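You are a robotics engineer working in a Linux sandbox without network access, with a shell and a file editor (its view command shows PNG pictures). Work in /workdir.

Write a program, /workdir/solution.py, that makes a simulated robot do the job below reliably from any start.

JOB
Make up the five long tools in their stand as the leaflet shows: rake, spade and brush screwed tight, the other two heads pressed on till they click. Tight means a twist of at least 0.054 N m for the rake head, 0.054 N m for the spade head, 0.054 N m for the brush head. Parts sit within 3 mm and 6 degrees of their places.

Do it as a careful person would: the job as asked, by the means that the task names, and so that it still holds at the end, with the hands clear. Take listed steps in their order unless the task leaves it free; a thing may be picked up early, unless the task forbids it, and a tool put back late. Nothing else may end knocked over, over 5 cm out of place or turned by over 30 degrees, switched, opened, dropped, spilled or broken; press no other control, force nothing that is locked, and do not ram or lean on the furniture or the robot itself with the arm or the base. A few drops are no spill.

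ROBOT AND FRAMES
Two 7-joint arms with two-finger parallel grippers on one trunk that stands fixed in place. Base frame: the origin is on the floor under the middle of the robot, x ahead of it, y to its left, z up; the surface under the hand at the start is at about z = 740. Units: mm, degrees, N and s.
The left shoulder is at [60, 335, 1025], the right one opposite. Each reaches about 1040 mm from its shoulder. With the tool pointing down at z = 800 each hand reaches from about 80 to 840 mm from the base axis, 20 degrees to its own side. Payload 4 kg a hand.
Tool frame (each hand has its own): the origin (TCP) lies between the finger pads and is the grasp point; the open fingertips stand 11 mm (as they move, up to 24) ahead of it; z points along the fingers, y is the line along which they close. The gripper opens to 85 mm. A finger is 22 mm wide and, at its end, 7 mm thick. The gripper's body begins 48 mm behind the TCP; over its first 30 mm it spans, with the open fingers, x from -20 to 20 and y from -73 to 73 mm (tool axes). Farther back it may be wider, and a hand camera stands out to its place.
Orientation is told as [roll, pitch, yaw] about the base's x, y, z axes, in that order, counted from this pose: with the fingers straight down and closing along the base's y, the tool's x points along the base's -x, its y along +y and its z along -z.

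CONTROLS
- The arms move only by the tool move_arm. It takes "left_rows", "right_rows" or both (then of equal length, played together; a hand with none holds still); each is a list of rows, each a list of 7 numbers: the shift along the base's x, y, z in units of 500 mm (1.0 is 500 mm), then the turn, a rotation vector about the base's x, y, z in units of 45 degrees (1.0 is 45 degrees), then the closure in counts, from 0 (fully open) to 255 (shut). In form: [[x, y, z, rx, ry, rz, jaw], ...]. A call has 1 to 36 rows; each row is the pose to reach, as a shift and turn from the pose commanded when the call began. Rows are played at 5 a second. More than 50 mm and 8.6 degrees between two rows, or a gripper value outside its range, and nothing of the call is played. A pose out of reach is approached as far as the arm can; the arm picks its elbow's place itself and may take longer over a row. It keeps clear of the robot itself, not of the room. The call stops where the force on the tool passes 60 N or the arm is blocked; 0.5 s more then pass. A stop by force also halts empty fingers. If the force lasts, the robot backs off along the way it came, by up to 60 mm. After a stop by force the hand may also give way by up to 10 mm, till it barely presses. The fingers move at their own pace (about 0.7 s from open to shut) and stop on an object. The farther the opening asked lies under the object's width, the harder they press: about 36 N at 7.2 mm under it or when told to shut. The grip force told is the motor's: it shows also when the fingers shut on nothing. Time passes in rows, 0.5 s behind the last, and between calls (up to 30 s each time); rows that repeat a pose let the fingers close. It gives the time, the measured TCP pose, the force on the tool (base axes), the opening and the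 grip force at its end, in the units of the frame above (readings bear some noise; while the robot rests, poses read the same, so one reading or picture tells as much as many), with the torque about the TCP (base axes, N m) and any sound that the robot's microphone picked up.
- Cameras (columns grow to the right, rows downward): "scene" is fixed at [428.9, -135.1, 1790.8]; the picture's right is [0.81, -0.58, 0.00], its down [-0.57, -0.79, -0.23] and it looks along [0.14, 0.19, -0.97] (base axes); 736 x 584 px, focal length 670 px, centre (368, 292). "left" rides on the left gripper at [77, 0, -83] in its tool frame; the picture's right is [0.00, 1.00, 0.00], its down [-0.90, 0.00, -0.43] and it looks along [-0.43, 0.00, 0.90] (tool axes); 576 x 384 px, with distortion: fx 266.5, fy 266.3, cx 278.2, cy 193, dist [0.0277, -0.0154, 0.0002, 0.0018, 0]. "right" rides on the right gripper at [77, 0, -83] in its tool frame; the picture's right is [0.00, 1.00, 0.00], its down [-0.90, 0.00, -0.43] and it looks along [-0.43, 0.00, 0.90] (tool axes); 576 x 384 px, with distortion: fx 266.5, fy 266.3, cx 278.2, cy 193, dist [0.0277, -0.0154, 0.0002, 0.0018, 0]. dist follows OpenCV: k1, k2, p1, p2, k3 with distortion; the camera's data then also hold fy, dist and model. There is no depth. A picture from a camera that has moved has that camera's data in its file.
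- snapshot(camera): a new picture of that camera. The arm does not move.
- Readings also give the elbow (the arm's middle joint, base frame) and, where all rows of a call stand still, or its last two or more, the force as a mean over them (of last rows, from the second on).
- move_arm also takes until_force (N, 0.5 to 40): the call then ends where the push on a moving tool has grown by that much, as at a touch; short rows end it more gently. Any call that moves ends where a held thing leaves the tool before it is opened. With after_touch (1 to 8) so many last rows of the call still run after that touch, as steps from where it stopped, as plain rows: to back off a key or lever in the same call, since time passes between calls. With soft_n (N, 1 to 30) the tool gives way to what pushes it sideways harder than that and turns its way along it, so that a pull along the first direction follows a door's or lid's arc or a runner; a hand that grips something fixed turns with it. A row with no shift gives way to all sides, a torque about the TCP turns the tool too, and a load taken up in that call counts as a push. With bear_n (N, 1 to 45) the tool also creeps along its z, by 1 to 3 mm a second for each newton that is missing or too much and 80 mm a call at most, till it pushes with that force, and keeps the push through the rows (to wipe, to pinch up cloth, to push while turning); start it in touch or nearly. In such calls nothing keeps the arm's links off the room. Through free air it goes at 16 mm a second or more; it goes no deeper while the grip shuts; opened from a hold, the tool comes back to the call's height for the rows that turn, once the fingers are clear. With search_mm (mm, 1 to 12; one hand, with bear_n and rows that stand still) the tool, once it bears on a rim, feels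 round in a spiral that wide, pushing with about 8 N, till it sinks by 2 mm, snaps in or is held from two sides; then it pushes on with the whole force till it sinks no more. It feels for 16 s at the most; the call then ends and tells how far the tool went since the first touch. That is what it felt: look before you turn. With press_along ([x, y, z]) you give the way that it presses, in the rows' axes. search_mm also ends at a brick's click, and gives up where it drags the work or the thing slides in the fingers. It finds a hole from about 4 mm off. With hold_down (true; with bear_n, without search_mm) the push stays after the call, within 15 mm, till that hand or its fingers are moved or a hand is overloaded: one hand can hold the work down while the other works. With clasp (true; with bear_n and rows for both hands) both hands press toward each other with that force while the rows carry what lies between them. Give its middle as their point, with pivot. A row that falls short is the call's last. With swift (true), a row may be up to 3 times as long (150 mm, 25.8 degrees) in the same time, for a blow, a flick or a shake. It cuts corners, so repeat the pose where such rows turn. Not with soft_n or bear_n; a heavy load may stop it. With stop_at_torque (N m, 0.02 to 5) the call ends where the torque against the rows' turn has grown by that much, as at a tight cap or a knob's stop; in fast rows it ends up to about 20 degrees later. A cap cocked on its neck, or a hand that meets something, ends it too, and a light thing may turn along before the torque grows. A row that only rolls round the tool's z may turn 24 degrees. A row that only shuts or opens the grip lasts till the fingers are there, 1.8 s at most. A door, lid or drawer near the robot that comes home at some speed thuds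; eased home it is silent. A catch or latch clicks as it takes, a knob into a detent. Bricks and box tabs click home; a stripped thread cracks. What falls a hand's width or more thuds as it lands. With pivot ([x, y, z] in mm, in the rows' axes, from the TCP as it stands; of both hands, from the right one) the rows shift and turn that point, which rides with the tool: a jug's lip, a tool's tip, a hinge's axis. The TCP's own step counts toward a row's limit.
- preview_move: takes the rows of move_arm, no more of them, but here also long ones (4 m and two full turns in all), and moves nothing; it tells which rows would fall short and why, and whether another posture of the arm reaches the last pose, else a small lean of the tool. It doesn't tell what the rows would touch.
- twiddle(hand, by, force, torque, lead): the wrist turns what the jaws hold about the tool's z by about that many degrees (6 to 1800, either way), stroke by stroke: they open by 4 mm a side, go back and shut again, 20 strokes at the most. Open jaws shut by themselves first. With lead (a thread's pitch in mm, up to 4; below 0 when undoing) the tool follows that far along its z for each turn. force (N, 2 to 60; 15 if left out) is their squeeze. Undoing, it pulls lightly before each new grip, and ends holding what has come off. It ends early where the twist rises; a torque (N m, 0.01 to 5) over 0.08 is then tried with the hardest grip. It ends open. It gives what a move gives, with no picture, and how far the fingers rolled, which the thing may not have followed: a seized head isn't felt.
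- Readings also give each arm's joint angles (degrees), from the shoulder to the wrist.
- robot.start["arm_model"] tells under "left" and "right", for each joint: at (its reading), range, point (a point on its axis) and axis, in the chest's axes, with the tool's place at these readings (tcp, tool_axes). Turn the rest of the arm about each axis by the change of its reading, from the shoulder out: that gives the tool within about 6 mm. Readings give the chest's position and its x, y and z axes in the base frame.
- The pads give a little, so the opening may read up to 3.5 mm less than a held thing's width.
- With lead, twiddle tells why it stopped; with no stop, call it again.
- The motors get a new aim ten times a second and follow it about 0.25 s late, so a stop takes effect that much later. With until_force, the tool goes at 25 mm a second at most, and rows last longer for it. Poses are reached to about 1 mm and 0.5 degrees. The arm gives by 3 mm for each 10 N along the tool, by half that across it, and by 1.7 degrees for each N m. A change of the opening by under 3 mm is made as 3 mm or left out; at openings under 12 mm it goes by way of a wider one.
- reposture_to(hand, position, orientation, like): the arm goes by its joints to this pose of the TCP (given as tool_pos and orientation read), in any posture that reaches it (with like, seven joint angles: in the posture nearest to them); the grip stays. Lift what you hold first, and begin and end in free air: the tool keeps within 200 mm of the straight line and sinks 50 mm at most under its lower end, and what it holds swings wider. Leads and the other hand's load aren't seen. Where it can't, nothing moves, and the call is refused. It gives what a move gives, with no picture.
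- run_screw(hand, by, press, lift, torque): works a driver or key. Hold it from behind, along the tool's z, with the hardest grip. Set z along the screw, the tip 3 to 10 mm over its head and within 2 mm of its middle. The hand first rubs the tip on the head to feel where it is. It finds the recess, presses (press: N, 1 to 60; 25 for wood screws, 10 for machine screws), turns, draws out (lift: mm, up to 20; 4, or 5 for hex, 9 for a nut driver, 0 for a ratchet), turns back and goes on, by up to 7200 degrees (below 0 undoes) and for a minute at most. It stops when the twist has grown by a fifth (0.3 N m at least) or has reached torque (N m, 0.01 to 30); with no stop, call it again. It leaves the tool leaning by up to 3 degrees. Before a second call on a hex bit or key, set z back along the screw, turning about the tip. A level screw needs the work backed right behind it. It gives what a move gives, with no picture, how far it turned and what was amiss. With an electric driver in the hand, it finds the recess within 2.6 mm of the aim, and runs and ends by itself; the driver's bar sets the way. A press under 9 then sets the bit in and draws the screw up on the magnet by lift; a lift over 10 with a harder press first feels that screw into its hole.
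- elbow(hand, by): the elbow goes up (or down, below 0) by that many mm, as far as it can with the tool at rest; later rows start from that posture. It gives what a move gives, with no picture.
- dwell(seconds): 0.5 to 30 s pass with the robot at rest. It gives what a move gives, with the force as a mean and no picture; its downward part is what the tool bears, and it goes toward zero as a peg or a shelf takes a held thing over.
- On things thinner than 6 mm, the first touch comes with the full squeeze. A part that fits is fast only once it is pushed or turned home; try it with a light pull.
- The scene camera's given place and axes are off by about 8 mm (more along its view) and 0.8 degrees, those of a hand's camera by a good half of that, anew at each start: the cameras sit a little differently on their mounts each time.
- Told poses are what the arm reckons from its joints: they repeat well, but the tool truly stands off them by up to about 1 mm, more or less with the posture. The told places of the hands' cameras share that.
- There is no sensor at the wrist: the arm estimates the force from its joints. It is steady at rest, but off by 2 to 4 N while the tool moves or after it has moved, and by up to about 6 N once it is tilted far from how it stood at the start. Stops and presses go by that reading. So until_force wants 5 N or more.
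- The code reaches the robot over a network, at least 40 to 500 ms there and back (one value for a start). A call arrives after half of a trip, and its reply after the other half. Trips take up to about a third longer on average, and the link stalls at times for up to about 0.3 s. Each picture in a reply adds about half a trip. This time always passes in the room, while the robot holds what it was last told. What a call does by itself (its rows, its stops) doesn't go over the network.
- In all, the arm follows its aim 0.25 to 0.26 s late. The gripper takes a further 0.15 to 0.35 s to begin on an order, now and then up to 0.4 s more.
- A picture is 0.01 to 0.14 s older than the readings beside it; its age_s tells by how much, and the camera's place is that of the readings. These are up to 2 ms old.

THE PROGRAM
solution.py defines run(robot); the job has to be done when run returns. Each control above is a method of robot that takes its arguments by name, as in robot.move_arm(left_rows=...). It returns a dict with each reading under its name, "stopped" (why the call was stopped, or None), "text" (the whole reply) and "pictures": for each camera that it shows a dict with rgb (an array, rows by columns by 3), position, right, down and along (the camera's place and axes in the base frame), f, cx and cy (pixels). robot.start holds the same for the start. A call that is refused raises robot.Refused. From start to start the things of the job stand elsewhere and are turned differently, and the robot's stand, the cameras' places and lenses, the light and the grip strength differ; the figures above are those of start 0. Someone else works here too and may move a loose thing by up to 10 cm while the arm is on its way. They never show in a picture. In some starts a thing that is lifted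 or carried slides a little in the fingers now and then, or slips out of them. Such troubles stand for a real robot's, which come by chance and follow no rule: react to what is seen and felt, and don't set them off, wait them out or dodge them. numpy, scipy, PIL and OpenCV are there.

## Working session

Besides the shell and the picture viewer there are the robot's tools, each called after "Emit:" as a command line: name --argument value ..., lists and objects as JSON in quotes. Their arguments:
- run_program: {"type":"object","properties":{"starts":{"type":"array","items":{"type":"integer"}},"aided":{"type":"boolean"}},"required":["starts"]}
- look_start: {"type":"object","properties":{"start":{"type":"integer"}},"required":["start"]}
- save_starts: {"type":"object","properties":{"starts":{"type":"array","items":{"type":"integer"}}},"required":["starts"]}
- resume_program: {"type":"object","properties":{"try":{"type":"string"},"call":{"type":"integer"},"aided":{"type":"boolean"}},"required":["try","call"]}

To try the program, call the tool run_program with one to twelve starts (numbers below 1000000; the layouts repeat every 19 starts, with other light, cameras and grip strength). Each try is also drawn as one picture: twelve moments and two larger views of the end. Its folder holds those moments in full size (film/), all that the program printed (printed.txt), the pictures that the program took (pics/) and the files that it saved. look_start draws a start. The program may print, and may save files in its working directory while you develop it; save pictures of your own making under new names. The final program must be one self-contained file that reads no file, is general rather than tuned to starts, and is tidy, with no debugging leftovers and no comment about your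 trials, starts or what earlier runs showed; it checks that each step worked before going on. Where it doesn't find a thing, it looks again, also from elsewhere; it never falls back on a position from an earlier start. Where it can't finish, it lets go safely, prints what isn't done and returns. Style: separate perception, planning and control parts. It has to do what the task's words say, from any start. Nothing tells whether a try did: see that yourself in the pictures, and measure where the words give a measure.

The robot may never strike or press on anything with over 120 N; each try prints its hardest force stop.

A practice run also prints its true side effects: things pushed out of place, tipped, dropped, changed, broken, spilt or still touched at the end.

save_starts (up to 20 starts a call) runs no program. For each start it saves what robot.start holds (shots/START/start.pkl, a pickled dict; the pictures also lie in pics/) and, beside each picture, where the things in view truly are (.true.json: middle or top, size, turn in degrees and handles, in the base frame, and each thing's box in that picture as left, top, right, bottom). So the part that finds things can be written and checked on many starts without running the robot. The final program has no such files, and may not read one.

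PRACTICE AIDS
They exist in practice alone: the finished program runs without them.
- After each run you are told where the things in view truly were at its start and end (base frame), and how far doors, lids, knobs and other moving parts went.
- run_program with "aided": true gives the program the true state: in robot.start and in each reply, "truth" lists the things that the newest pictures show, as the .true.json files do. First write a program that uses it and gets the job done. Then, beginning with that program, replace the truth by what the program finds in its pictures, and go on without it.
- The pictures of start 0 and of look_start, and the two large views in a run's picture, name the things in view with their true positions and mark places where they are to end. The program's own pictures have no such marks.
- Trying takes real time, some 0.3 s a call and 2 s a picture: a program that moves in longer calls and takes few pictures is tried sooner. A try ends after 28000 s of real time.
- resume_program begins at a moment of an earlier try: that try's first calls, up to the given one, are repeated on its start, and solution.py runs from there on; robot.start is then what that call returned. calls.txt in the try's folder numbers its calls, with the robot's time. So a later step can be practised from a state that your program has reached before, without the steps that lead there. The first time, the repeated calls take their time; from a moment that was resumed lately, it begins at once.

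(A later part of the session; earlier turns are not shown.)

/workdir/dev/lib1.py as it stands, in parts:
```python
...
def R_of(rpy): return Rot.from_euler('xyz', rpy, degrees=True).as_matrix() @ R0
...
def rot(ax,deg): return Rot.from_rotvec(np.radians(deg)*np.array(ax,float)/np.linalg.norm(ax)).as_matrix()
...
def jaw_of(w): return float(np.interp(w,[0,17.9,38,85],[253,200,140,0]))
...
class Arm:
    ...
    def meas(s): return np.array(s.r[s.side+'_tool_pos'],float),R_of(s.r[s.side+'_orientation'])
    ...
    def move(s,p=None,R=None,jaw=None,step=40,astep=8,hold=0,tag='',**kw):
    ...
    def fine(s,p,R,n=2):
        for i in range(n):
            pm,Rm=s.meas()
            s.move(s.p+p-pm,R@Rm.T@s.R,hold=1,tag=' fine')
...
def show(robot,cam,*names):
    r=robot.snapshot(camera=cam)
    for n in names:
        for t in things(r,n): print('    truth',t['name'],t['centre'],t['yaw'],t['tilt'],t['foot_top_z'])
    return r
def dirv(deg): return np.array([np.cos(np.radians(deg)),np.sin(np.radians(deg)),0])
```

```bash
cd /workdir; cat dev/lib1.py > solution.py; cat >> solution.py <<'EOF'
def run(robot):
    L=Arm(robot,'left'); L.jaw=255
    L.move(jaw=jaw_of(36))
    L.move(R=rot(Z,90)@L.R,astep=22);L.move(R=rot(Z,90)@L.R,astep=22)
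    p=np.array([617.5,40.6,954])
    for s in range(5):
        L.move(p,jaw=255)
        for k in range(6):
            r=L.move(R=rot(Z,-30)@L.R,astep=5,hold=6,stop_at_torque=0.25)
            t=robot.snapshot(camera='left'); print('      ',[(x['name'][:6],x['centre'],x['yaw']) for x in t['truth'] if x['name'].startswith(('spade','yellow','tool st'))])
            if r['stopped']: print(r['text']); return
        L.move(jaw=jaw_of(36))
        L.move(R=rot(Z,90)@L.R,astep=22);L.move(R=rot(Z,90)@L.R,astep=22)
EOF
```

```text
(no output)
```

Emit:
resume_program --try "012_start0" --call 340 --aided true

```text
start 0: the program ran to its end; ended at 554 s after 28 calls; force stops 0; side effects: tool head1 is still touched; picture: runs/013_start0/film.png
truly, at the start (base frame, mm): tool stand middle [697.0, -33.0, 761.0], turned -96.0 degrees; red tool handle middle [540.0, -37.0, 748.0], turned -94.0 degrees; ferrule middle [721.0, 176.0, 747.0], turned -27.0 degrees; yellow tool handle middle [529.0, 101.0, 748.0], turned -86.0 degrees; ferrule middle [782.0, 318.0, 747.0], turned -53.0 degrees; green tool handle middle [520.0, -84.0, 748.0], turned -92.0 degrees; ferrule middle [431.0, 9.0, 747.0], turned -123.0 degrees; blue tool handle middle [533.0, 58.0, 748.0], turned -85.0 degrees; ferrule middle [622.0, 143.0, 747.0], turned -64.0 degrees; white tool handle middle [545.0, 0.0, 748.0], turned -90.0 degrees; ferrule middle [553.0, 227.0, 747.0], turned 42.0 degrees; rake head middle [797.0, -1.0, 745.0], turned 146.0 degrees; spade head middle [652.0, -228.0, 745.0], turned 94.0 degrees; brush head middle [572.0, -188.0, 747.0], turned 147.0 degrees; tamper head middle [689.0, -328.0, 751.0], turned 179.0 degrees; wiper head middle [544.0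, -318.0, 748.0], turned 98.0 degrees
truly, at the end (base frame, mm): tool stand middle [604.0, -13.0, 761.0], turned -95.0 degrees; red tool handle middle [622.0, 96.0, 830.0], turned -95.0 degrees; ferrule middle [613.0, -14.0, 837.0], turned 16.0 degrees; yellow tool handle middle [617.0, 41.0, 830.0], turned -101.0 degrees; ferrule middle [607.0, -69.0, 837.0], turned -54.0 degrees; green tool handle middle [612.0, -14.0, 830.0], turned -95.0 degrees; ferrule middle [603.0, -123.0, 837.0], turned -122.0 degrees; blue tool handle middle [607.0, -69.0, 830.0], turned -95.0 degrees; white tool handle middle [603.0, -123.0, 830.0], turned -95.0 degrees; ferrule middle [617.0, 41.0, 837.0], turned 41.0 degrees; rake head middle [797.0, -1.0, 745.0], turned 146.0 degrees; spade head middle [617.0, 41.0, 926.0], turned 95.0 degrees; brush head middle [572.0, -188.0, 747.0], turned 147.0 degrees; tamper head middle [689.0, -328.0, 751.0], turned 179.0 degrees; wiper head middle [544.0, -318.0, 748.0], turned 98.0 degrees; leaflet middle [962.0, 49.0, 873.0], turned -94.0 degrees
4] 540.6 p=[617.3, 40.0, 954.3] o=[-0.1, -0.1, -174.7] F=[0.2, 0.3, 0.9] T=[0.1, 0.02, 0.05] w=36.8 g=0.0 q=[50, 63, 81, 50, -63, 101, -6] 
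 [617.5  40.6 954. ] 542.1 p=[618.0, 40.6, 954.0] o=[0.0, -0.2, -174.8] F=[-0.3, 0.0, 1.2] T=[0.2, -0.11, 0.08] w=2.1 g=29.6 q=[50, 63, 80, 50, -63, 101, -6] 
 [617.5  40.6 954. ] 545.2 p=[617.9, 40.4, 954.0] o=[-0.1, -0.1, 155.2] F=[-0.9, -1.4, 0.1] T=[0.28, -0.2, 0.14] w=2.1 g=29.6 q=[50, 62, 77, 50, -60, 99, 24] 
       [('tool s', [604.0, -13.0, 761.0], -95.0), ('yellow', [617.0, 41.0, 830.0], -98.0), ('spade ', [617.0, 41.0, 926.0], 155.0)]
 [617.9  40.4 954. ] 548.7 p=[618.1, 40.6, 953.9] o=[-0.1, -0.1, 125.3] F=[0.8, 0.0, 0.3] T=[0.1, 0.04, 0.21] w=2.1 g=29.2 q=[50, 60, 74, 50, -57, 98, 53] 
       [('tool s', [604.0, -13.0, 761.0], -95.0), ('yellow', [617.0, 41.0, 830.0], -98.0), ('spade ', [618.0, 41.0, 926.0], 125.0)]
 [618.1  40.6 953.9] 552.5 p=[617.6, 40.1, 953.9] o=[-0.1, -0.1, 95.8] F=[0.8, -0.4, 0.0] T=[0.04, 0.08, 0.36] w=2.1 g=29.4 q=[49, 59, 70, 50, -54, 96, 81] 
       [('tool s', [604.0, -13.0, 761.0], -95.0), ('yellow', [617.0, 41.0, 830.0], -100.0), ('spade ', [617.0, 41.0, 926.0], 96.0)]
 [617.6  40.1 953.9] 554.0 p=[617.6, 40.5, 953.9] o=[-0.1, 0.0, 94.3] F=[0.4, -1.3, 0.7] T=[0.18, 0.17, 0.56] w=2.3 g=29.8 q=[49, 59, 70, 50, -54, 96, 83] ['stopped in row 2 (left hand): the torque grew by the amount asked; the commanded pose is now the measured one']
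       [('tool s', [604.0, -13.0, 761.0], -95.0), ('yellow', [617.0, 41.0, 830.0], -101.0), ('spade ', [617.0, 41.0, 926.0], 95.0)]
time_s: 554.0
left_tool_pos: [617.6, 40.5, 953.9]
left_orientation: [-0.1, 0.0, 94.3]
left_wrist_force: [0.4, -1.3, 0.7]
left_torque: [0.18, 0.17, 0.56]
left_gripper_width: 2.3
left_grasp_force: 29.8
left_joint angles: [49.3, 59.1, 70.0, 50.1, -54.2, 95.9, 82.9]
left_elbow: [305.0, 59.9, 1236.1]
right_tool_pos: [500.1, -300.4, 1000.5]
right_orientation: [0.1, -0.2, -90.0]
right_wrist_force: [0.8, 2.7, -0.1]
right_torque: [-0.33, 0.0, 0.0]
right_gripper_width: 30.8
right_grasp_force: 0.2
right_joint angles: [-29.0, 28.5, -50.8, 88.9, 22.9, 73.5, 65.1]
right_elbow: [228.0, -431.9, 1396.9]
left joints allow a turn about the tool's z of: [100.0, -260.0]
chest position: [0.1, 0.0, 1024.8]
chest axes: [[1.0, 0.0, 0.0], [0.0, 1.0, 0.0], [0.0, 0.0, 1.0]]
hardest press of base, trunk or arm so far: 55 N
stops so far: 2
stopped in row 2 (left hand): the torque grew by the amount asked; the commanded pose is now the measured one
```

```bash
cd /workdir; cat dev/lib1.py > solution.py; cat >> solution.py <<'EOF'
def run(robot):
    L=Arm(robot,'left'); L.jaw=255
    def sh():
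        t=robot.snapshot(camera='left'); print('      ',[(x['name'][:6],x['centre'],x['yaw']) for x in t['truth'] if x['name'].startswith(('spade','yellow','tool st'))])
    L.move(jaw=jaw_of(36)); sh()
    L.move(jaw=255); sh()
    for k in range(12):
        r=L.move(R=rot(Z,-2)@L.R,hold=6); sh()
    L.move(jaw=jaw_of(36)); sh()
EOF
```

```text
(no output)
```

Emit:
resume_program --try "013_start0" --call 368 --aided true

```text
start 0: the program ran to its end; ended at 589 s after 30 calls; force stops 0; side effects: none; picture: runs/014_start0/film.png
truly, at the start (base frame, mm): tool stand middle [697.0, -33.0, 761.0], turned -96.0 degrees; red tool handle middle [540.0, -37.0, 748.0], turned -94.0 degrees; ferrule middle [721.0, 176.0, 747.0], turned -27.0 degrees; yellow tool handle middle [529.0, 101.0, 748.0], turned -86.0 degrees; ferrule middle [782.0, 318.0, 747.0], turned -53.0 degrees; green tool handle middle [520.0, -84.0, 748.0], turned -92.0 degrees; ferrule middle [431.0, 9.0, 747.0], turned -123.0 degrees; blue tool handle middle [533.0, 58.0, 748.0], turned -85.0 degrees; ferrule middle [622.0, 143.0, 747.0], turned -64.0 degrees; white tool handle middle [545.0, 0.0, 748.0], turned -90.0 degrees; ferrule middle [553.0, 227.0, 747.0], turned 42.0 degrees; rake head middle [797.0, -1.0, 745.0], turned 146.0 degrees; spade head middle [652.0, -228.0, 745.0], turned 94.0 degrees; brush head middle [572.0, -188.0, 747.0], turned 147.0 degrees; tamper head middle [689.0, -328.0, 751.0], turned 179.0 degrees; wiper head middle [544.0, -318.0, 748.0], turned 98.0 degrees
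truly, at the end (base frame, mm): tool stand middle [604.0, -13.0, 761.0], turned -95.0 degrees; red tool handle middle [622.0, 96.0, 830.0], turned -95.0 degrees; ferrule middle [613.0, -14.0, 837.0], turned 16.0 degrees; yellow tool handle middle [617.0, 41.0, 830.0], turned -97.0 degrees; ferrule middle [607.0, -69.0, 837.0], turned -54.0 degrees; green tool handle middle [612.0, -14.0, 830.0], turned -95.0 degrees; ferrule middle [603.0, -123.0, 837.0], turned -123.0 degrees; blue tool handle middle [607.0, -69.0, 830.0], turned -95.0 degrees; ferrule middle [596.0, 145.0, 747.0], turned -72.0 degrees; white tool handle middle [603.0, -123.0, 830.0], turned -95.0 degrees; ferrule middle [617.0, 41.0, 837.0], turned 45.0 degrees; rake head middle [797.0, -1.0, 745.0], turned 146.0 degrees; spade head middle [617.0, 41.0, 926.0], turned 99.0 degrees; brush head middle [572.0, -188.0, 747.0], turned 147.0 degrees; tamper head middle [689.0, -328.0, 751.0], turned 179.0 degrees; wiper head middle [544.0, -318.0, 748.0], turned 98.0 degrees
T=[0.24, -0.04, 0.93] w=5.5 g=33.3 q=[49, 58, 68, 50, -53, 95, 92] 
       [('tool s', [604.0, -13.0, 761.0], -95.0), ('yellow', [617.0, 41.0, 830.0], -102.0), ('spade ', [617.0, 41.0, 926.0], 94.0)]
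 [617.5  40.7 954. ] 572.4 p=[617.8, 40.8, 954.1] o=[0.1, 0.0, 82.8] F=[-1.3, 0.2, 1.8] T=[0.37, -0.1, 0.94] w=6.0 g=34.1 q=[49, 58, 68, 50, -52, 95, 94] 
       [('tool s', [604.0, -13.0, 761.0], -95.0), ('yellow', [617.0, 41.0, 830.0], -102.0), ('spade ', [618.0, 40.0, 926.0], 94.0)]
 [617.5  40.7 954. ] 574.8 p=[617.6, 41.0, 954.1] o=[0.2, 0.0, 80.8] F=[0.0, -1.0, 1.2] T=[0.15, -0.02, 0.82] w=6.9 g=34.9 q=[49, 58, 67, 50, -52, 95, 95] 
       [('tool s', [604.0, -13.0, 761.0], -95.0), ('yellow', [617.0, 41.0, 830.0], -102.0), ('spade ', [617.0, 41.0, 926.0], 94.0)]
 [617.5  40.7 954. ] 577.3 p=[617.5, 41.2, 954.1] o=[0.2, 0.0, 78.8] F=[0.4, -1.5, 1.0] T=[0.29, 0.07, 0.93] w=7.6 g=35.8 q=[48, 58, 67, 50, -52, 95, 97] 
       [('tool s', [604.0, -13.0, 761.0], -95.0), ('yellow', [617.0, 41.0, 830.0], -102.0), ('spade ', [617.0, 41.0, 926.0], 94.0)]
 [617.5  40.7 954. ] 579.7 p=[617.8, 40.9, 954.1] o=[0.3, 0.0, 76.7] F=[0.6, 0.2, 1.6] T=[0.26, 0.12, 0.82] w=8.5 g=35.8 q=[48, 58, 66, 49, -51, 95, 99] 
       [('tool s', [604.0, -13.0, 761.0], -95.0), ('yellow', [617.0, 40.0, 830.0], -102.0), ('spade ', [617.0, 40.0, 926.0], 94.0)]
 [617.5  40.7 954. ] 582.2 p=[617.2, 40.8, 954.1] o=[0.1, -0.1, 74.8] F=[2.5, 0.6, 2.6] T=[0.33, 0.2, 0.85] w=8.7 g=36.0 q=[48, 58, 66, 50, -51, 95, 101] 
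       [('tool s', [604.0, -13.0, 761.0], -95.0), ('yellow', [617.0, 40.0, 830.0], -102.0), ('spade ', [617.0, 40.0, 926.0], 94.0)]
 [617.5  40.7 954. ] 584.6 p=[617.7, 41.0, 954.1] o=[0.1, -0.1, 72.7] F=[-0.3, 0.4, 2.0] T=[0.21, -0.1, 0.98] w=9.7 g=35.5 q=[48, 58, 66, 50, -50, 95, 103] 
       [('tool s', [604.0, -13.0, 761.0], -95.0), ('yellow', [617.0, 40.0, 830.0], -102.0), ('spade ', [617.0, 40.0, 926.0], 94.0)]
 [617.5  40.7 954. ] 587.1 p=[617.6, 41.3, 954.0] o=[0.2, 0.0, 70.8] F=[0.4, 0.4, 1.4] T=[0.11, -0.07, 1.06] w=10.3 g=36.1 q=[48, 58, 65, 50, -50, 94, 105] 
       [('tool s', [604.0, -13.0, 761.0], -95.0), ('yellow', [617.0, 40.0, 830.0], -102.0), ('spade ', [617.0, 40.0, 926.0], 94.0)]
 [617.5  40.7 954. ] 588.9 p=[617.4, 40.6, 953.9] o=[0.1, 0.0, 69.3] F=[0.1, -0.3, 1.4] T=[0.09, 0.02, 0.22] w=36.8 g=0.1 q=[48, 58, 65, 50, -50, 94, 106] 
       [('tool s', [604.0, -13.0, 761.0], -95.0), ('yellow', [617.0, 41.0, 830.0], -97.0), ('spade ', [617.0, 41.0, 926.0], 99.0)]
```

```bash
cd /workdir; cut -c1-330 runs/014_start0/printed.txt
```

```text
 [617.5  40.7 954. ] 555.8 p=[617.5, 40.6, 954.0] o=[-0.1, 0.0, 93.3] F=[0.1, -0.5, 0.3] T=[0.11, 0.04, 0.12] w=36.8 g=0.0 q=[49, 59, 70, 50, -54, 96, 84] 
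       [('tool s', [604.0, -13.0, 761.0], -95.0), ('yellow', [617.0, 41.0, 830.0], -98.0), ('spade ', [617.0, 41.0, 926.0], 98.0)]
 [617.5  40.7 954. ] 557.7 p=[617.5, 40.8, 953.9] o=[-0.1, 0.0, 94.1] F=[0.7, -0.9, 0.3] T=[0.18, 0.0, 0.63] w=2.3 g=29.7 q=[49, 59, 70, 50, -54, 96, 83] 
       [('tool s', [604.0, -13.0, 761.0], -95.0), ('yellow', [617.0, 41.0, 830.0], -101.0), ('spade ', [617.0, 41.0, 926.0], 95.0)]
 [617.5  40.7 954. ] 560.1 p=[617.5, 40.8, 953.9] o=[-0.2, 0.0, 92.6] F=[0.2, -1.2, 1.0] T=[0.22, -0.06, 0.78] w=2.3 g=30.4 q=[49, 59, 70, 50, -54, 96, 85] 
       [('tool s', [604.0, -13.0, 761.0], -95.0), ('yellow', [617.0, 41.0, 830.0], -102.0), ('spade ', [617.0, 41.0, 926.0], 94.0)]
 [617.5  40.7 954. ] 562.6 p=[617.4, 40.9, 954.0] o=[-0.2, 0.0, 90.7] F=[1.1, -0.5, 1.5] T=[0.11, 0.05, 0.91] w=3.2 g=30.9 q=[49, 59, 69, 50, -54, 96, 86] 
       [('tool s', [604.0, -13.0, 761.0], -95.0), ('yellow', [617.0, 41.0, 830.0], -102.0), ('spade ', [617.0, 41.0, 926.0], 94.0)]
 [617.5  40.7 954. ] 565.0 p=[617.3, 41.0, 954.0] o=[-0.2, 0.0, 88.6] F=[0.1, -0.6, 1.8] T=[0.07, -0.02, 0.87] w=3.9 g=31.5 q=[49, 59, 69, 50, -53, 95, 88] 
       [('tool s', [604.0, -13.0, 761.0], -95.0), ('yellow', [617.0, 41.0, 830.0], -102.0), ('spade ', [617.0, 41.0, 926.0], 94.0)]
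 [617.5  40.7 954. ] 567.5 p=[617.2, 41.1, 954.0] o=[-0.1, 0.0, 86.9] F=[0.2, -1.3, 2.1] T=[0.07, -0.12, 0.89] w=4.8 g=31.9 q=[49, 58, 68, 50, -53, 95, 90] 
       [('tool s', [604.0, -13.0, 761.0], -95.0), ('yellow', [617.0, 41.0, 830.0], -102.0), ('spade ', [617.0, 41.0, 926.0], 94.0)]
 [617.5  40.7 954. ] 569.9 p=[617.4, 41.1, 954.0] o=[0.0, 0.0, 84.7] F=[-0.2, -1.0, 1.8] T=[0.24, -0.04, 0.93] w=5.5 g=33.3 q=[49, 58, 68, 50, -53, 95, 92] 
       [('tool s', [604.0, -13.0, 761.0], -95.0), ('yellow', [617.0, 41.0, 830.0], -102.0), ('spade ', [617.0, 41.0, 926.0], 94.0)]
 [617.5  40.7 954. ] 572.4 p=[617.8, 40.8, 954.1] o=[0.1, 0.0, 82.8] F=[-1.3, 0.2, 1.8] T=[0.37, -0.1, 0.94] w=6.0 g=34.1 q=[49, 58, 68, 50, -52, 95, 94] 
       [('tool s', [604.0, -13.0, 761.0], -95.0), ('yellow', [617.0, 41.0, 830.0], -102.0), ('spade ', [618.0, 40.0, 926.0], 94.0)]
 [617.5  40.7 954. ] 574.8 p=[617.6, 41.0, 954.1] o=[0.2, 0.0, 80.8] F=[0.0, -1.0, 1.2] T=[0.15, -0.02, 0.82] w=6.9 g=34.9 q=[49, 58, 67, 50, -52, 95, 95] 
       [('tool s', [604.0, -13.0, 761.0], -95.0), ('yellow', [617.0, 41.0, 830.0], -102.0), ('spade ', [617.0, 41.0, 926.0], 94.0)]
 [617.5  40.7 954. ] 577.3 p=[617.5, 41.2, 954.1] o=[0.2, 0.0, 78.8] F=[0.4, -1.5, 1.0] T=[0.29, 0.07, 0.93] w=7.6 g=35.8 q=[48, 58, 67, 50, -52, 95, 97] 
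       [('tool s', [604.0, -13.0, 761.0], -95.0), ('yellow', [617.0, 41.0, 830.0], -102.0), ('spade ', [617.0, 41.0, 926.0], 94.0)]
 [617.5  40.7 954. ] 579.7 p=[617.8, 40.9, 954.1] o=[0.3, 0.0, 76.7] F=[0.6, 0.2, 1.6] T=[0.26, 0.12, 0.82] w=8.5 g=35.8 q=[48, 58, 66, 49, -51, 95, 99] 
       [('tool s', [604.0, -13.0, 761.0], -95.0), ('yellow', [617.0, 40.0, 830.0], -102.0), ('spade ', [617.0, 40.0, 926.0], 94.0)]
 [617.5  40.7 954. ] 582.2 p=[617.2, 40.8, 954.1] o=[0.1, -0.1, 74.8] F=[2.5, 0.6, 2.6] T=[0.33, 0.2, 0.85] w=8.7 g=36.0 q=[48, 58, 66, 50, -51, 95, 101] 
       [('tool s', [604.0, -13.0, 761.0], -95.0), ('yellow', [617.0, 40.0, 830.0], -102.0), ('spade ', [617.0, 40.0, 926.0], 94.0)]
 [617.5  40.7 954. ] 584.6 p=[617.7, 41.0, 954.1] o=[0.1, -0.1, 72.7] F=[-0.3, 0.4, 2.0] T=[0.21, -0.1, 0.98] w=9.7 g=35.5 q=[48, 58, 66, 50, -50, 95, 103] 
       [('tool s', [604.0, -13.0, 761.0], -95.0), ('yellow', [617.0, 40.0, 830.0], -102.0), ('spade ', [617.0, 40.0, 926.0], 94.0)]
 [617.5  40.7 954. ] 587.1 p=[617.6, 41.3, 954.0] o=[0.2, 0.0, 70.8] F=[0.4, 0.4, 1.4] T=[0.11, -0.07, 1.06] w=10.3 g=36.1 q=[48, 58, 65, 50, -50, 94, 105] 
       [('tool s', [604.0, -13.0, 761.0], -95.0), ('yellow', [617.0, 40.0, 830.0], -102.0), ('spade ', [617.0, 40.0, 926.0], 94.0)]
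 [617.5  40.7 954. ] 588.9 p=[617.4, 40.6, 953.9] o=[0.1, 0.0, 69.3] F=[0.1, -0.3, 1.4] T=[0.09, 0.02, 0.22] w=36.8 g=0.1 q=[48, 58, 65, 50, -50, 94, 106] 
       [('tool s', [604.0, -13.0, 761.0], -95.0), ('yellow', [617.0, 41.0, 830.0], -97.0), ('spade ', [617.0, 41.0, 926.0], 99.0)]
```

```bash
cd /workdir; sed -n '/^def run/,$p' runs/009_start0/solution.py; cut -c1-250 runs/009_start0/printed.txt; sed -n '/^def run/,$p' runs/008_start0/solution.py; sed -n '/^def run/,$p' runs/007_start0/solution.py; tail -2 runs/014_start0/calls.txt
```

```text
def run(robot):
    L=Arm(robot,'left'); A=Arm(robot,'right'); A.jaw=jaw_of(30); L.jaw=0
    L.move([520,230,1000]); L.move([617,190,900],R_of([0,60,90]))
    # spade
    u=dirv(4)*np.cos(np.radians(9))-Z*np.sin(np.radians(9))
    c=np.array([652,-226.5,743.7]); mouth=c-26*u
    R=R_of([0,-12,184])
    p=mouth+3.5*u-R[:,2]*20; p[2]=766.5
    A.move(p+[0,0,150],R,jaw=jaw_of(26)); A.move(p+[0,0,30]); A.move(p,step=10,hold=1); show(robot,'right','spade')
    A.move(jaw=255); show(robot,'right','spade')
    pm,Rm=A.meas(); m=Rm.T@(mouth-pm); m[1]=0; ul=Rm.T@u; print(m,ul)
    A.move(p+[0,0,200]); show(robot,'right','spade')
    Rf=R_of([0,87,180+20])
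    A.move([560,-60,980],Rf)
    pf=np.array([617,41.5,909])-Rf@m
    A.move(pf+[0,0,25]); A.move(pf+[0,0,5],step=10); A.fine(pf+[0,0,5],Rf,1)
    show(robot,'right','spade','yellow'); show(robot,'left','spade','yellow')
    A.move(A.p+[0,0,-15],step=2,until_force=6)
    show(robot,'right','spade','yellow'); show(robot,'left','spade','yellow')
    A.move(hold=5,bear_n=6,press_along=[0,0,-1])
    show(robot,'right','spade','yellow'); show(robot,'left','spade','yellow')
    A.move(jaw=jaw_of(30),hold=5)
    show(robot,'right','spade','yellow'); show(robot,'left','spade','yellow')
    A.move(A.p-Rf[:,2]*50,step=15,hold=5)
    show(robot,'right','spade','yellow'); show(robot,'left','spade','yellow')
 [ 520.  230. 1000.] 290.9 p=[519.1, 229.5, 1000.5] o=[0.1, 38.1, 179.7] F=[0.4, -1.8, -0.3] T=[0.47, -0.1, 0.21] w=85.1 g=0.1 q=[64, 7, 49, 125, 20, 15, -34] ['hardest press of base, trunk or arm so far: 55 N', 'stops so far: 1']
 [617. 190. 900.] 294.9 p=[556.1, 201.0, 964.3] o=[4.0, 45.7, 148.8] F=[0.4, -1.6, 0.1] T=[0.36, -0.02, 0.28] w=85.1 g=0.0 q=[-44, 29, -58, 123, -17, 0, 48] ['the left upper arm leant on something, up to 44 N', 'hardest press of base, trunk or arm so
 [ 634.  -227.8  916.5] 296.5 p=[633.7, -226.7, 916.9] o=[-0.3, -12.2, -175.6] F=[-0.9, 2.6, 0.3] T=[-0.55, -0.19, 0.1] w=26.9 g=0.1 q=[-9, 69, -77, 45, 60, 106, -32] ['hardest press of base, trunk or arm so far: 55 N', 'stops so far: 2']
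 [ 634.  -227.8  796.5] 297.8 p=[634.1, -227.0, 796.7] o=[-0.1, -12.0, -175.7] F=[0.0, 1.2, 0.7] T=[-0.11, -0.12, 0.08] w=26.9 g=0.1 q=[-12, 78, -74, 54, 63, 94, -35] ['hardest press of base, trunk or arm so far: 55 N', 'stops so far: 2']
 [ 634.  -227.8  766.5] 299.3 p=[633.7, -226.7, 767.0] o=[-0.1, -11.9, -175.7] F=[-1.2, 2.5, -0.1] T=[-0.43, -0.23, -0.04] w=26.9 g=0.1 q=[-12, 79, -72, 56, 64, 92, -36] ['hardest press of base, trunk or arm so far: 55 N', 'stops so far: 2']
    truth spade head [652.0, -227.0, 745.0] 94.0 99 [732.0, 757.0]
 [ 634.  -227.8  766.5] 301.2 p=[633.8, -226.7, 767.4] o=[-0.1, -11.9, -175.7] F=[-1.3, 2.3, -0.4] T=[-0.42, -0.25, -0.06] w=13.6 g=35.9 q=[-12, 79, -72, 56, 64, 92, -36] ['hardest press of base, trunk or arm so far: 55 N', 'stops so far: 2']
    truth spade head [652.0, -225.0, 745.0] 95.0 99 [732.0, 757.0]
[-3.30591222  0.         20.75873184] [ 0.99870611  0.0050832  -0.0505991 ]
 [ 634.  -227.8  966.5] 303.2 p=[633.5, -226.5, 967.4] o=[-0.2, -11.9, -175.6] F=[-0.9, 3.0, -0.6] T=[-0.32, -0.1, 0.15] w=13.6 g=35.2 q=[-7, 64, -73, 39, 55, 110, -28] ['hardest press of base, trunk or arm so far: 55 N', 'stops so far: 2']
    truth spade head [652.0, -225.0, 945.0] 95.0 99 [932.0, 957.0]
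 [560. -60. 980.] 308.1 p=[560.4, -60.3, 980.7] o=[-0.1, 87.1, -160.1] F=[0.8, 1.2, -1.5] T=[0.22, -0.32, -0.03] w=13.6 g=35.6 q=[5, 61, -46, 139, 169, 106, -144] ['hardest press of base, trunk or arm so far: 55 N', 'stops so far: 2']
 [597.7  34.5 938.4] 309.4 p=[597.5, 35.0, 938.4] o=[0.6, 87.1, -159.4] F=[1.1, 1.0, -0.5] T=[0.1, -0.05, 0.06] w=13.6 g=36.3 q=[14, 68, -46, 122, 166, 100, -140] ['hardest press of base, trunk or arm so far: 55 N', 'stops so far: 2']
 [597.7  34.5 918.4] 310.6 p=[598.1, 35.0, 919.6] o=[-0.1, 87.1, -160.1] F=[0.3, 1.0, -0.3] T=[0.06, -0.08, 0.0] w=13.6 g=36.0 q=[15, 71, -44, 121, 168, 101, -141] ['hardest press of base, trunk or arm so far: 55 N', 'stops so far: 2']
 fine [597.3  33.9 917.2] 312.5 p=[597.4, 35.3, 918.4] o=[0.0, 87.1, -160.0] F=[0.9, 2.2, -1.4] T=[0.16, -0.24, -0.1] w=13.6 g=35.8 q=[15, 71, -44, 121, 168, 101, -141] ['hardest press of base, trunk or arm so far: 55 N', 'stops so far: 2']
    truth spade head [615.0, 42.0, 940.0] 101.0 0 [914.0, 966.0]
    truth yellow tool handle [617.0, 41.0, 830.0] -95.0 0 [750.0, 910.0]
    truth spade head [615.0, 42.0, 940.0] 101.0 0 [914.0, 966.0]
    truth yellow tool handle [617.0, 41.0, 830.0] -95.0 0 [750.0, 910.0]
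 [597.3  33.9 902.2] 315.1 p=[597.9, 34.7, 914.0] o=[-0.4, 87.6, -160.4] F=[-0.4, 0.4, 0.9] T=[0.12, -0.23, 0.01] w=13.6 g=35.7 q=[15, 72, -44, 120, 169, 102, -141] ['hardest press of base, trunk or arm so far: 55 N', 'stops so far: 2', "stopped in r
    truth spade head [615.0, 42.0, 936.0] 101.0 1 [910.0, 962.0]
    truth yellow tool handle [618.0, 41.0, 830.0] -95.0 0 [750.0, 910.0]
    truth spade head [615.0, 42.0, 936.0] 101.0 1 [910.0, 962.0]
    truth yellow tool handle [618.0, 41.0, 830.0] -95.0 0 [750.0, 910.0]
 [597.9  34.7 914. ] 317.6 p=[597.3, 34.5, 907.6] o=[4.0, 86.9, -156.0] F=[1.9, 0.7, -0.3] T=[0.21, -0.19, 0.15] w=13.6 g=35.8 q=[16, 72, -43, 120, 169, 102, -141] ['hardest press of base, trunk or arm so far: 55 N', 'stops so far: 2']
    truth spade head [615.0, 41.0, 929.0] 101.0 1 [903.0, 955.0]
    truth yellow tool handle [616.0, 41.0, 830.0] -95.0 1 [750.0, 910.0]
    truth spade head [615.0, 41.0, 929.0] 101.0 1 [903.0, 955.0]
    truth yellow tool handle [616.0, 41.0, 830.0] -95.0 1 [750.0, 910.0]
 [597.3  34.5 907.6] 320.6 p=[597.3, 34.4, 907.5] o=[3.8, 87.0, -156.3] F=[2.4, 1.0, -0.3] T=[0.24, -0.15, 0.19] w=30.8 g=0.1 q=[16, 72, -43, 120, 169, 102, -141] ['hardest press of base, trunk or arm so far: 55 N', 'stops so far: 2']
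    truth spade head [618.0, 41.0, 929.0] 101.0 0 [903.0, 955.0]
    truth yellow tool handle [618.0, 41.0, 830.0] -95.0 0 [750.0, 910.0]
    truth spade head [618.0, 41.0, 929.0] 101.0 0 [903.0, 955.0]
    truth yellow tool handle [618.0, 41.0, 830.0] -95.0 0 [750.0, 910.0]
 [550.4  17.4 910.2] 323.8 p=[550.5, 16.9, 910.4] o=[3.9, 86.9, -156.2] F=[0.4, 1.5, -0.7] T=[0.36, -0.25, -0.04] w=30.8 g=0.0 q=[20, 72, -41, 128, 166, 111, -146] ['hardest press of base, trunk or arm so far: 55 N', 'stops so far: 2']
    truth spade head [618.0, 41.0, 929.0] 101.0 0 [903.0, 955.0]
    truth yellow tool handle [618.0, 41.0, 830.0] -95.0 0 [750.0, 910.0]
    truth spade head [618.0, 41.0, 929.0] 101.0 0 [903.0, 955.0]
    truth yellow tool handle [618.0, 41.0, 830.0] -95.0 0 [750.0, 910.0]
def run(robot):
    L=Arm(robot,'left'); A=Arm(robot,'right'); A.jaw=jaw_of(30)
    print(robot.start.keys())
    A.move([450,-150,950]); A.move([500,-250,950],R_of([0,0,180]))
    tips={'red':[623,98],'yellow':[618,43],'green':[613,-12],'blue':[608,-66],'white':[603,-121]}
    fer=[[622,143],[553,227],[721,176],[782,318],[431,9]]
    th=38
    R=R_of([0,th,180]); corner=np.array([-11,0,24.])
    L.move([520,250,980],R)
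    for (col,t),f in zip(tips.items(),fer):
        if col=='red':
            Rp=R_of([0,th,180-80])
        elif col=='green': Rp=R_of([0,th,180-45])
        else: Rp=R
        p=np.array([f[0],f[1],741.5])-Rp@corner
        L.verbose=False
        L.move([p[0],p[1],980],Rp,jaw=jaw_of(30))
        L.move(p+[0,0,30]); L.move(p,step=10,hold=1,); 
        L.verbose=True
        L.move(jaw=255); show(robot,'left')
        L.verbose=False
        L.move([p[0],p[1],980]); 
        q=np.array([t[0],t[1],917])-R@corner
        L.move(q+[0,0,30],R); L.move(q,step=10,hold=1); L.fine(q,R,1)
        r=show(robot,'left',col); print([x['centre'] for x in things(r,'ferr') if x['centre'][2]>800])
        L.verbose=True
        L.move(L.p+[0,0,-90],step=4,until_force=8)
        r=show(robot,'left',col); print([x['centre'] for x in things(r,'ferr') if x['centre'][2]>800])
        L.verbose=False
        L.move(jaw=jaw_of(28)); L.move(L.p+[-50,0,20],step=20); L.move(L.p+[0,0,120])
    r=show(robot,'left','')
def run(robot):
    L=Arm(robot,'left'); A=Arm(robot,'right')
    L.move(R=R_of([0,0,90]));L.move([400,420,1050],R_of([0,0,175]))
    sc=np.array([697,-32.06,781]);sy=-95.87;ex=dirv(sy);ey=dirv(sy+90)
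    A.move([520,-100,950],R_of([0,0,-90])); A.move(R=R_of([0,0,-175]))
    A.verbose=False
    for col,k in (('red',0),('yellow',1),('blue',3),('white',4),('green',2)):
        t=things(show(robot,'scene',col)if 0 else robot.start,col)[0]
        lean=12
        for it in range(2):
            ax=dirv(t['yaw']+90); c=np.array(t['centre'])+[0,0.7,-1]
            R=R_of([0,-lean,t['yaw']+90+180])
            g=c-ax*14
            p=g-R[:,2]*20
            A.move(p+[0,0,70],R,jaw=jaw_of(25),tag=col)
            t=things(show(robot,'right',col),col)[0]
        A.move(p,step=20,hold=1)
        A.move(jaw=255)
        pm,Rm=A.meas(); butt=Rm.T@(c-ax*80-pm); butt[1]=0
        A.move(p+[0,0,60],step=20)
        Rf=R_of([0,90-lean,sy+90+180])
        h=sc+ex*(k-2)*55+ey*8
        pf=h-Rf@butt
        A.move([520,pf[1],900],Rf)
        A.move(pf+[-50,0,15])
        A.move(pf+[0,0,5],step=20)
        A.fine(pf+[0,0,4],Rf,1)
        show(robot,'right',col)
        r=A.move(A.p+[0,0,-45],step=3,until_force=8,tag='insert');print(r['stopped'],brief(r,'right'))
        show(robot,'right',col)
        if col=='green': break
        A.move(jaw=jaw_of(30))
        A.move(A.p-ey*70+[0,0,15],step=20)
        A.move([520,pf[1],930])
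        A.move([500,pf[1],900],R_of([0,0,180]))
    A.verbose=True
    for i in range(5):
        A.move(A.p+[-20,5,0],step=5,hold=2)
        show(robot,'right','green','tool stand')
    A.move(R=rot(Z,6)@A.R,astep=2,hold=2)
    show(robot,'right','green','tool stand')
    A.move(jaw=jaw_of(30))
    A.move(A.p-ey*70+[0,0,15],step=20)
    show(robot,'right','')
397 588.9 s move_arm
398 589.1 s snapshot
```

View /workdir/runs/014_start0/film.png

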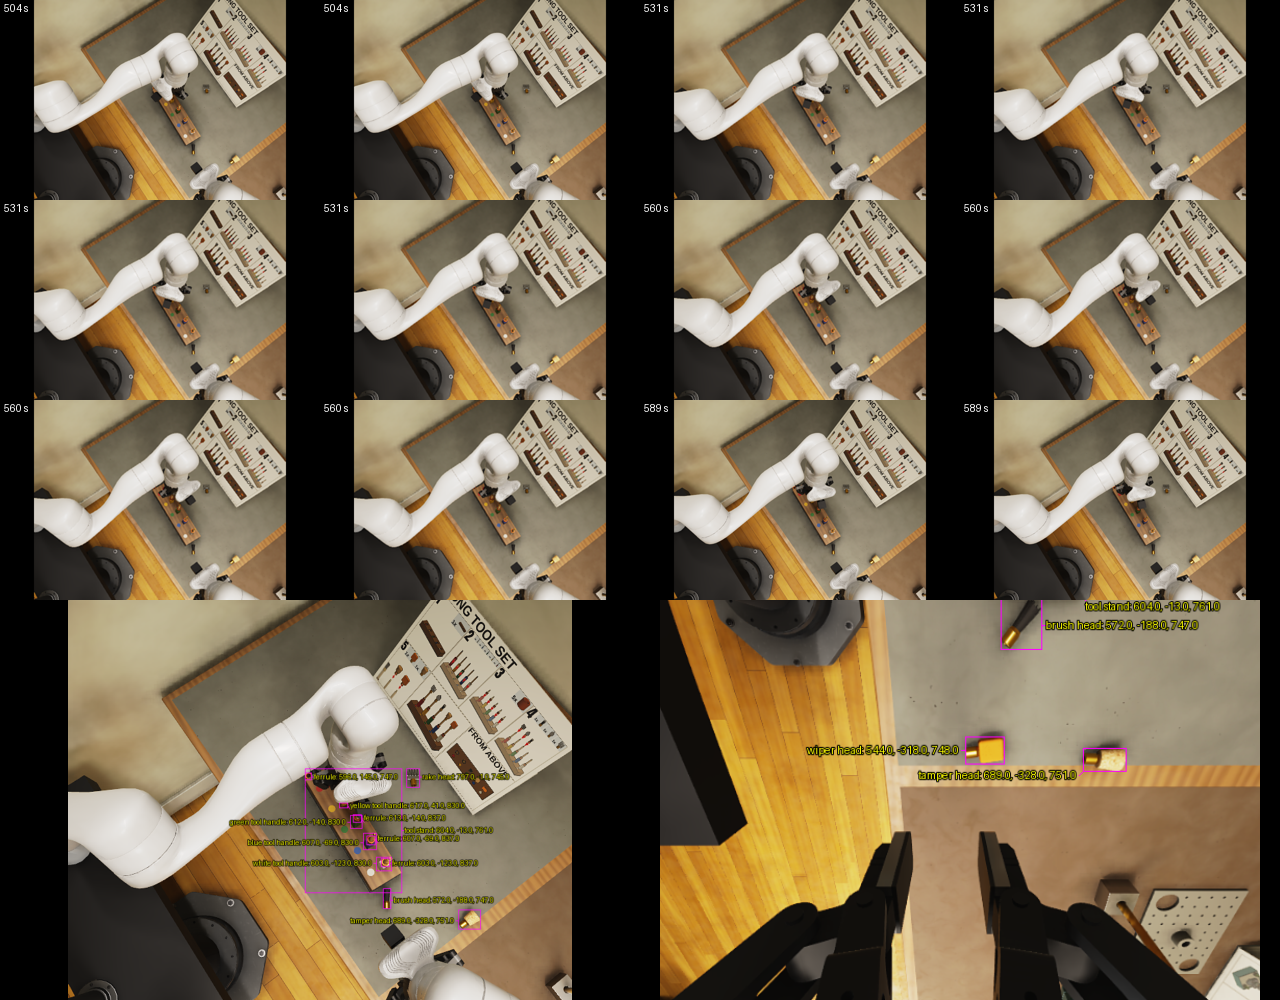

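```bash
cd /workdir; cat dev/lib1.py > solution.py; cat >> solution.py <<'EOF'
def run(robot):
    L=Arm(robot,'left'); A=Arm(robot,'right'); A.jaw=jaw_of(30); L.jaw=jaw_of(36)
    L.move(L.p+[0,0,80]); L.move([480,250,1050],R_of([0,0,180]))
    for name,c,d,tilt,half,tip,col in (('tamper',[689,-327,750],0,7,21,[607,-68.3],'blue'),('wiper',[544,-317,747.3],8,0,23,[603,-122.6],'white'),('brush',[572,-187,746.3],57,0,21,[612.5,-13.3],'green')):
        u=dirv(d)*np.cos(np.radians(tilt))+Z*np.sin(np.radians(tilt))
        c=np.array(c,float); mouth=c-half*u
        R=R_of([0,-12,d+180])
        p=mouth+3.5*u-R[:,2]*20; p[2]=766.5
        A.verbose=False
        A.move([p[0],p[1],950],R_of([0,0,180]),jaw=jaw_of(26));A.move(R=R); A.move(p+[0,0,30]); A.move(p,step=10,hold=1); show(robot,'right',name)
        A.verbose=True
        A.move(jaw=255); show(robot,'right',name)
        pm,Rm=A.meas(); m=Rm.T@(mouth-pm); m[1]=0; ul=Rm.T@u; print(m,ul)
        A.move(p+[0,0,200]); show(robot,'right',name)
        Rf=R_of([0,90+np.degrees(np.arcsin(ul[2])),175])
        A.move([560,-150,1000],R_of([0,30,175]));A.move([560,-120,1000],Rf)
        pf=np.array(tip+[909])-Rf@m
        A.move(pf+[0,0,60]); A.move(pf+[0,0,5],step=10); A.fine(pf+[0,0,5],Rf,1)
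        show(robot,'right',name,col)
        A.move(A.p+[0,0,-15],step=2,until_force=6)
        show(robot,'right',name,col)
        for f in ((6,) if name=='brush' else (6,12,18,25,32)):
            r=A.move(hold=5,bear_n=f,press_along=[0,0,-1]); print(f,r.get('sound'),[k for k in r if not k.startswith(('left','right','chest'))])
            show(robot,'right',name,col)
        A.move(jaw=jaw_of(30),hold=5)
        show(robot,'right',name,col)
        A.move(A.p-Rf[:,2]*50,step=15,hold=5)
        show(robot,'right',name,col)
        A.move([540,-200,980]); A.move(R=R_of([0,0,180]))
EOF
```

```text
(no output)
```

Emit:
resume_program --try "014_start0" --call 397 --aided true

```text
start 0: the program ran to its end; ended at 730 s after 93 calls; force stops 2, the hardest at 80 N; side effects: none; picture: runs/015_start0/film.png
truly, at the start (base frame, mm): tool stand middle [697.0, -33.0, 761.0], turned -96.0 degrees; red tool handle middle [540.0, -37.0, 748.0], turned -94.0 degrees; ferrule middle [721.0, 176.0, 747.0], turned -27.0 degrees; yellow tool handle middle [529.0, 101.0, 748.0], turned -86.0 degrees; ferrule middle [782.0, 318.0, 747.0], turned -53.0 degrees; green tool handle middle [520.0, -84.0, 748.0], turned -92.0 degrees; ferrule middle [431.0, 9.0, 747.0], turned -123.0 degrees; blue tool handle middle [533.0, 58.0, 748.0], turned -85.0 degrees; ferrule middle [622.0, 143.0, 747.0], turned -64.0 degrees; white tool handle middle [545.0, 0.0, 748.0], turned -90.0 degrees; ferrule middle [553.0, 227.0, 747.0], turned 42.0 degrees; rake head middle [797.0, -1.0, 745.0], turned 146.0 degrees; spade head middle [652.0, -228.0, 745.0], turned 94.0 degrees; brush head middle [572.0, -188.0, 747.0], turned 147.0 degrees; tamper head middle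 [689.0, -328.0, 751.0], turned 179.0 degrees; wiper head middle [544.0, -318.0, 748.0], turned 98.0 degrees
truly, at the end (base frame, mm): tool stand middle [604.0, -13.0, 761.0], turned -95.0 degrees; red tool handle middle [622.0, 96.0, 830.0], turned -95.0 degrees; ferrule middle [613.0, -14.0, 837.0], turned 16.0 degrees; yellow tool handle middle [617.0, 41.0, 830.0], turned -97.0 degrees; ferrule middle [607.0, -69.0, 837.0], turned -48.0 degrees; green tool handle middle [612.0, -14.0, 830.0], turned -95.0 degrees; ferrule middle [603.0, -123.0, 837.0], turned -124.0 degrees; blue tool handle middle [607.0, -69.0, 830.0], turned -95.0 degrees; ferrule middle [596.0, 145.0, 747.0], turned -72.0 degrees; white tool handle middle [602.0, -123.0, 830.0], turned -95.0 degrees; ferrule middle [617.0, 41.0, 837.0], turned 45.0 degrees; rake head middle [797.0, -1.0, 745.0], turned 146.0 degrees; spade head middle [617.0, 41.0, 926.0], turned 99.0 degrees; brush head middle [572.0, -188.0, 747.0], turned 147.0 degrees; tamper head middle [607.0, -69.0, 921.0], turned 172.0 degrees; wiper head middle [603.0, -123.0, 924.0], turned 81.0 degrees
509.1   -4.3 1008. ] 710.1 p=[509.9, -7.8, 1006.2] o=[-179.2, 87.6, -4.6] F=[1.2, 0.7, 0.6] T=[0.05, 0.09, -0.04] w=0.0 g=25.8 q=[50, 53, -25, 119, 114, 107, -163] 
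 [509.1  -4.3 953. ] 712.0 p=[509.3, -8.0, 950.6] o=[-179.2, 87.5, -4.5] F=[0.2, 2.6, 0.5] T=[0.35, 0.13, -0.21] w=0.0 g=25.9 q=[54, 60, -20, 118, 113, 107, -170] 
 fine [ 5.089e+02 -5.000e-01  9.554e+02] 713.1 p=[508.7, -4.3, 952.8] o=[-178.9, 85.8, -3.8] F=[0.0, 1.3, 0.3] T=[0.13, 0.06, -0.08] w=0.0 g=25.2 q=[54, 61, -19, 117, 114, 108, -171] 
    truth brush head [572.0, -188.0, 747.0] 147.0 89 [738.0, 756.0]
    truth green tool handle [612.0, -14.0, 830.0] -95.0 0 [750.0, 910.0]
 [ 5.089e+02 -5.000e-01  9.404e+02] 715.8 p=[508.7, -4.7, 938.5] o=[-179.0, 85.7, -3.9] F=[2.1, 1.9, 1.3] T=[0.17, 0.26, -0.1] w=0.0 g=25.5 q=[55, 63, -18, 116, 114, 109, -172] 
    truth brush head [572.0, -188.0, 747.0] 147.0 89 [738.0, 756.0]
    truth green tool handle [612.0, -14.0, 830.0] -95.0 0 [750.0, 910.0]
 [508.7  -4.7 938.5] 718.0 p=[508.5, -4.8, 928.8] o=[-178.7, 85.7, -3.6] F=[-0.1, 2.2, 0.0] T=[0.14, 0.16, -0.2] w=0.0 g=25.0 q=[55, 65, -18, 116, 114, 109, -173] 
6 None ['stopped', 'text', 'time_s', 'hardest press of base, trunk or arm so far', 'stops so far', 'truth', 'pictures']
    truth brush head [572.0, -188.0, 747.0] 147.0 89 [738.0, 756.0]
    truth green tool handle [612.0, -14.0, 830.0] -95.0 0 [750.0, 910.0]
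 [508.5  -4.8 928.8] 720.9 p=[508.5, -4.9, 929.0] o=[-178.9, 85.8, -3.8] F=[-0.1, 2.2, -0.1] T=[0.13, 0.14, -0.2] w=29.9 g=0.0 q=[55, 65, -18, 116, 114, 109, -173] 
    truth brush head [572.0, -188.0, 747.0] 147.0 89 [738.0, 756.0]
    truth green tool handle [612.0, -14.0, 830.0] -95.0 0 [750.0, 910.0]
 [ 4.588e+02 -5.000e-01  9.250e+02] 724.5 p=[458.3, 0.3, 924.7] o=[-178.8, 85.8, -3.7] F=[-0.6, 1.4, -0.6] T=[0.16, 0.0, 0.05] w=29.9 g=0.1 q=[57, 67, -25, 118, 108, 117, -176] 
    truth brush head [572.0, -188.0, 747.0] 147.0 89 [738.0, 756.0]
    truth green tool handle [612.0, -14.0, 830.0] -95.0 0 [750.0, 910.0]
 [ 540. -200.  980.] 725.8 p=[464.1, -9.3, 928.9] o=[174.9, 86.0, -10.5] F=[-0.3, 1.8, 0.6] T=[0.15, 0.1, -0.03] w=29.9 g=0.2 q=[55, 67, -26, 119, 109, 117, -175] ['right hand out of reach, approached as far as the arm can: row 1 (row 1: joint 6, 7 at its end (1 is at the shoulder); short by 25.0 mm and 0.0 degrees)']
 [464.1  -9.3 928.9] 729.6 p=[464.2, -9.2, 928.0] o=[-0.4, 0.1, 179.8] F=[0.1, 0.8, 1.2] T=[-0.16, 0.06, 0.14] w=29.9 g=0.0 q=[6, 50, -65, 81, 45, 77, -73]
```

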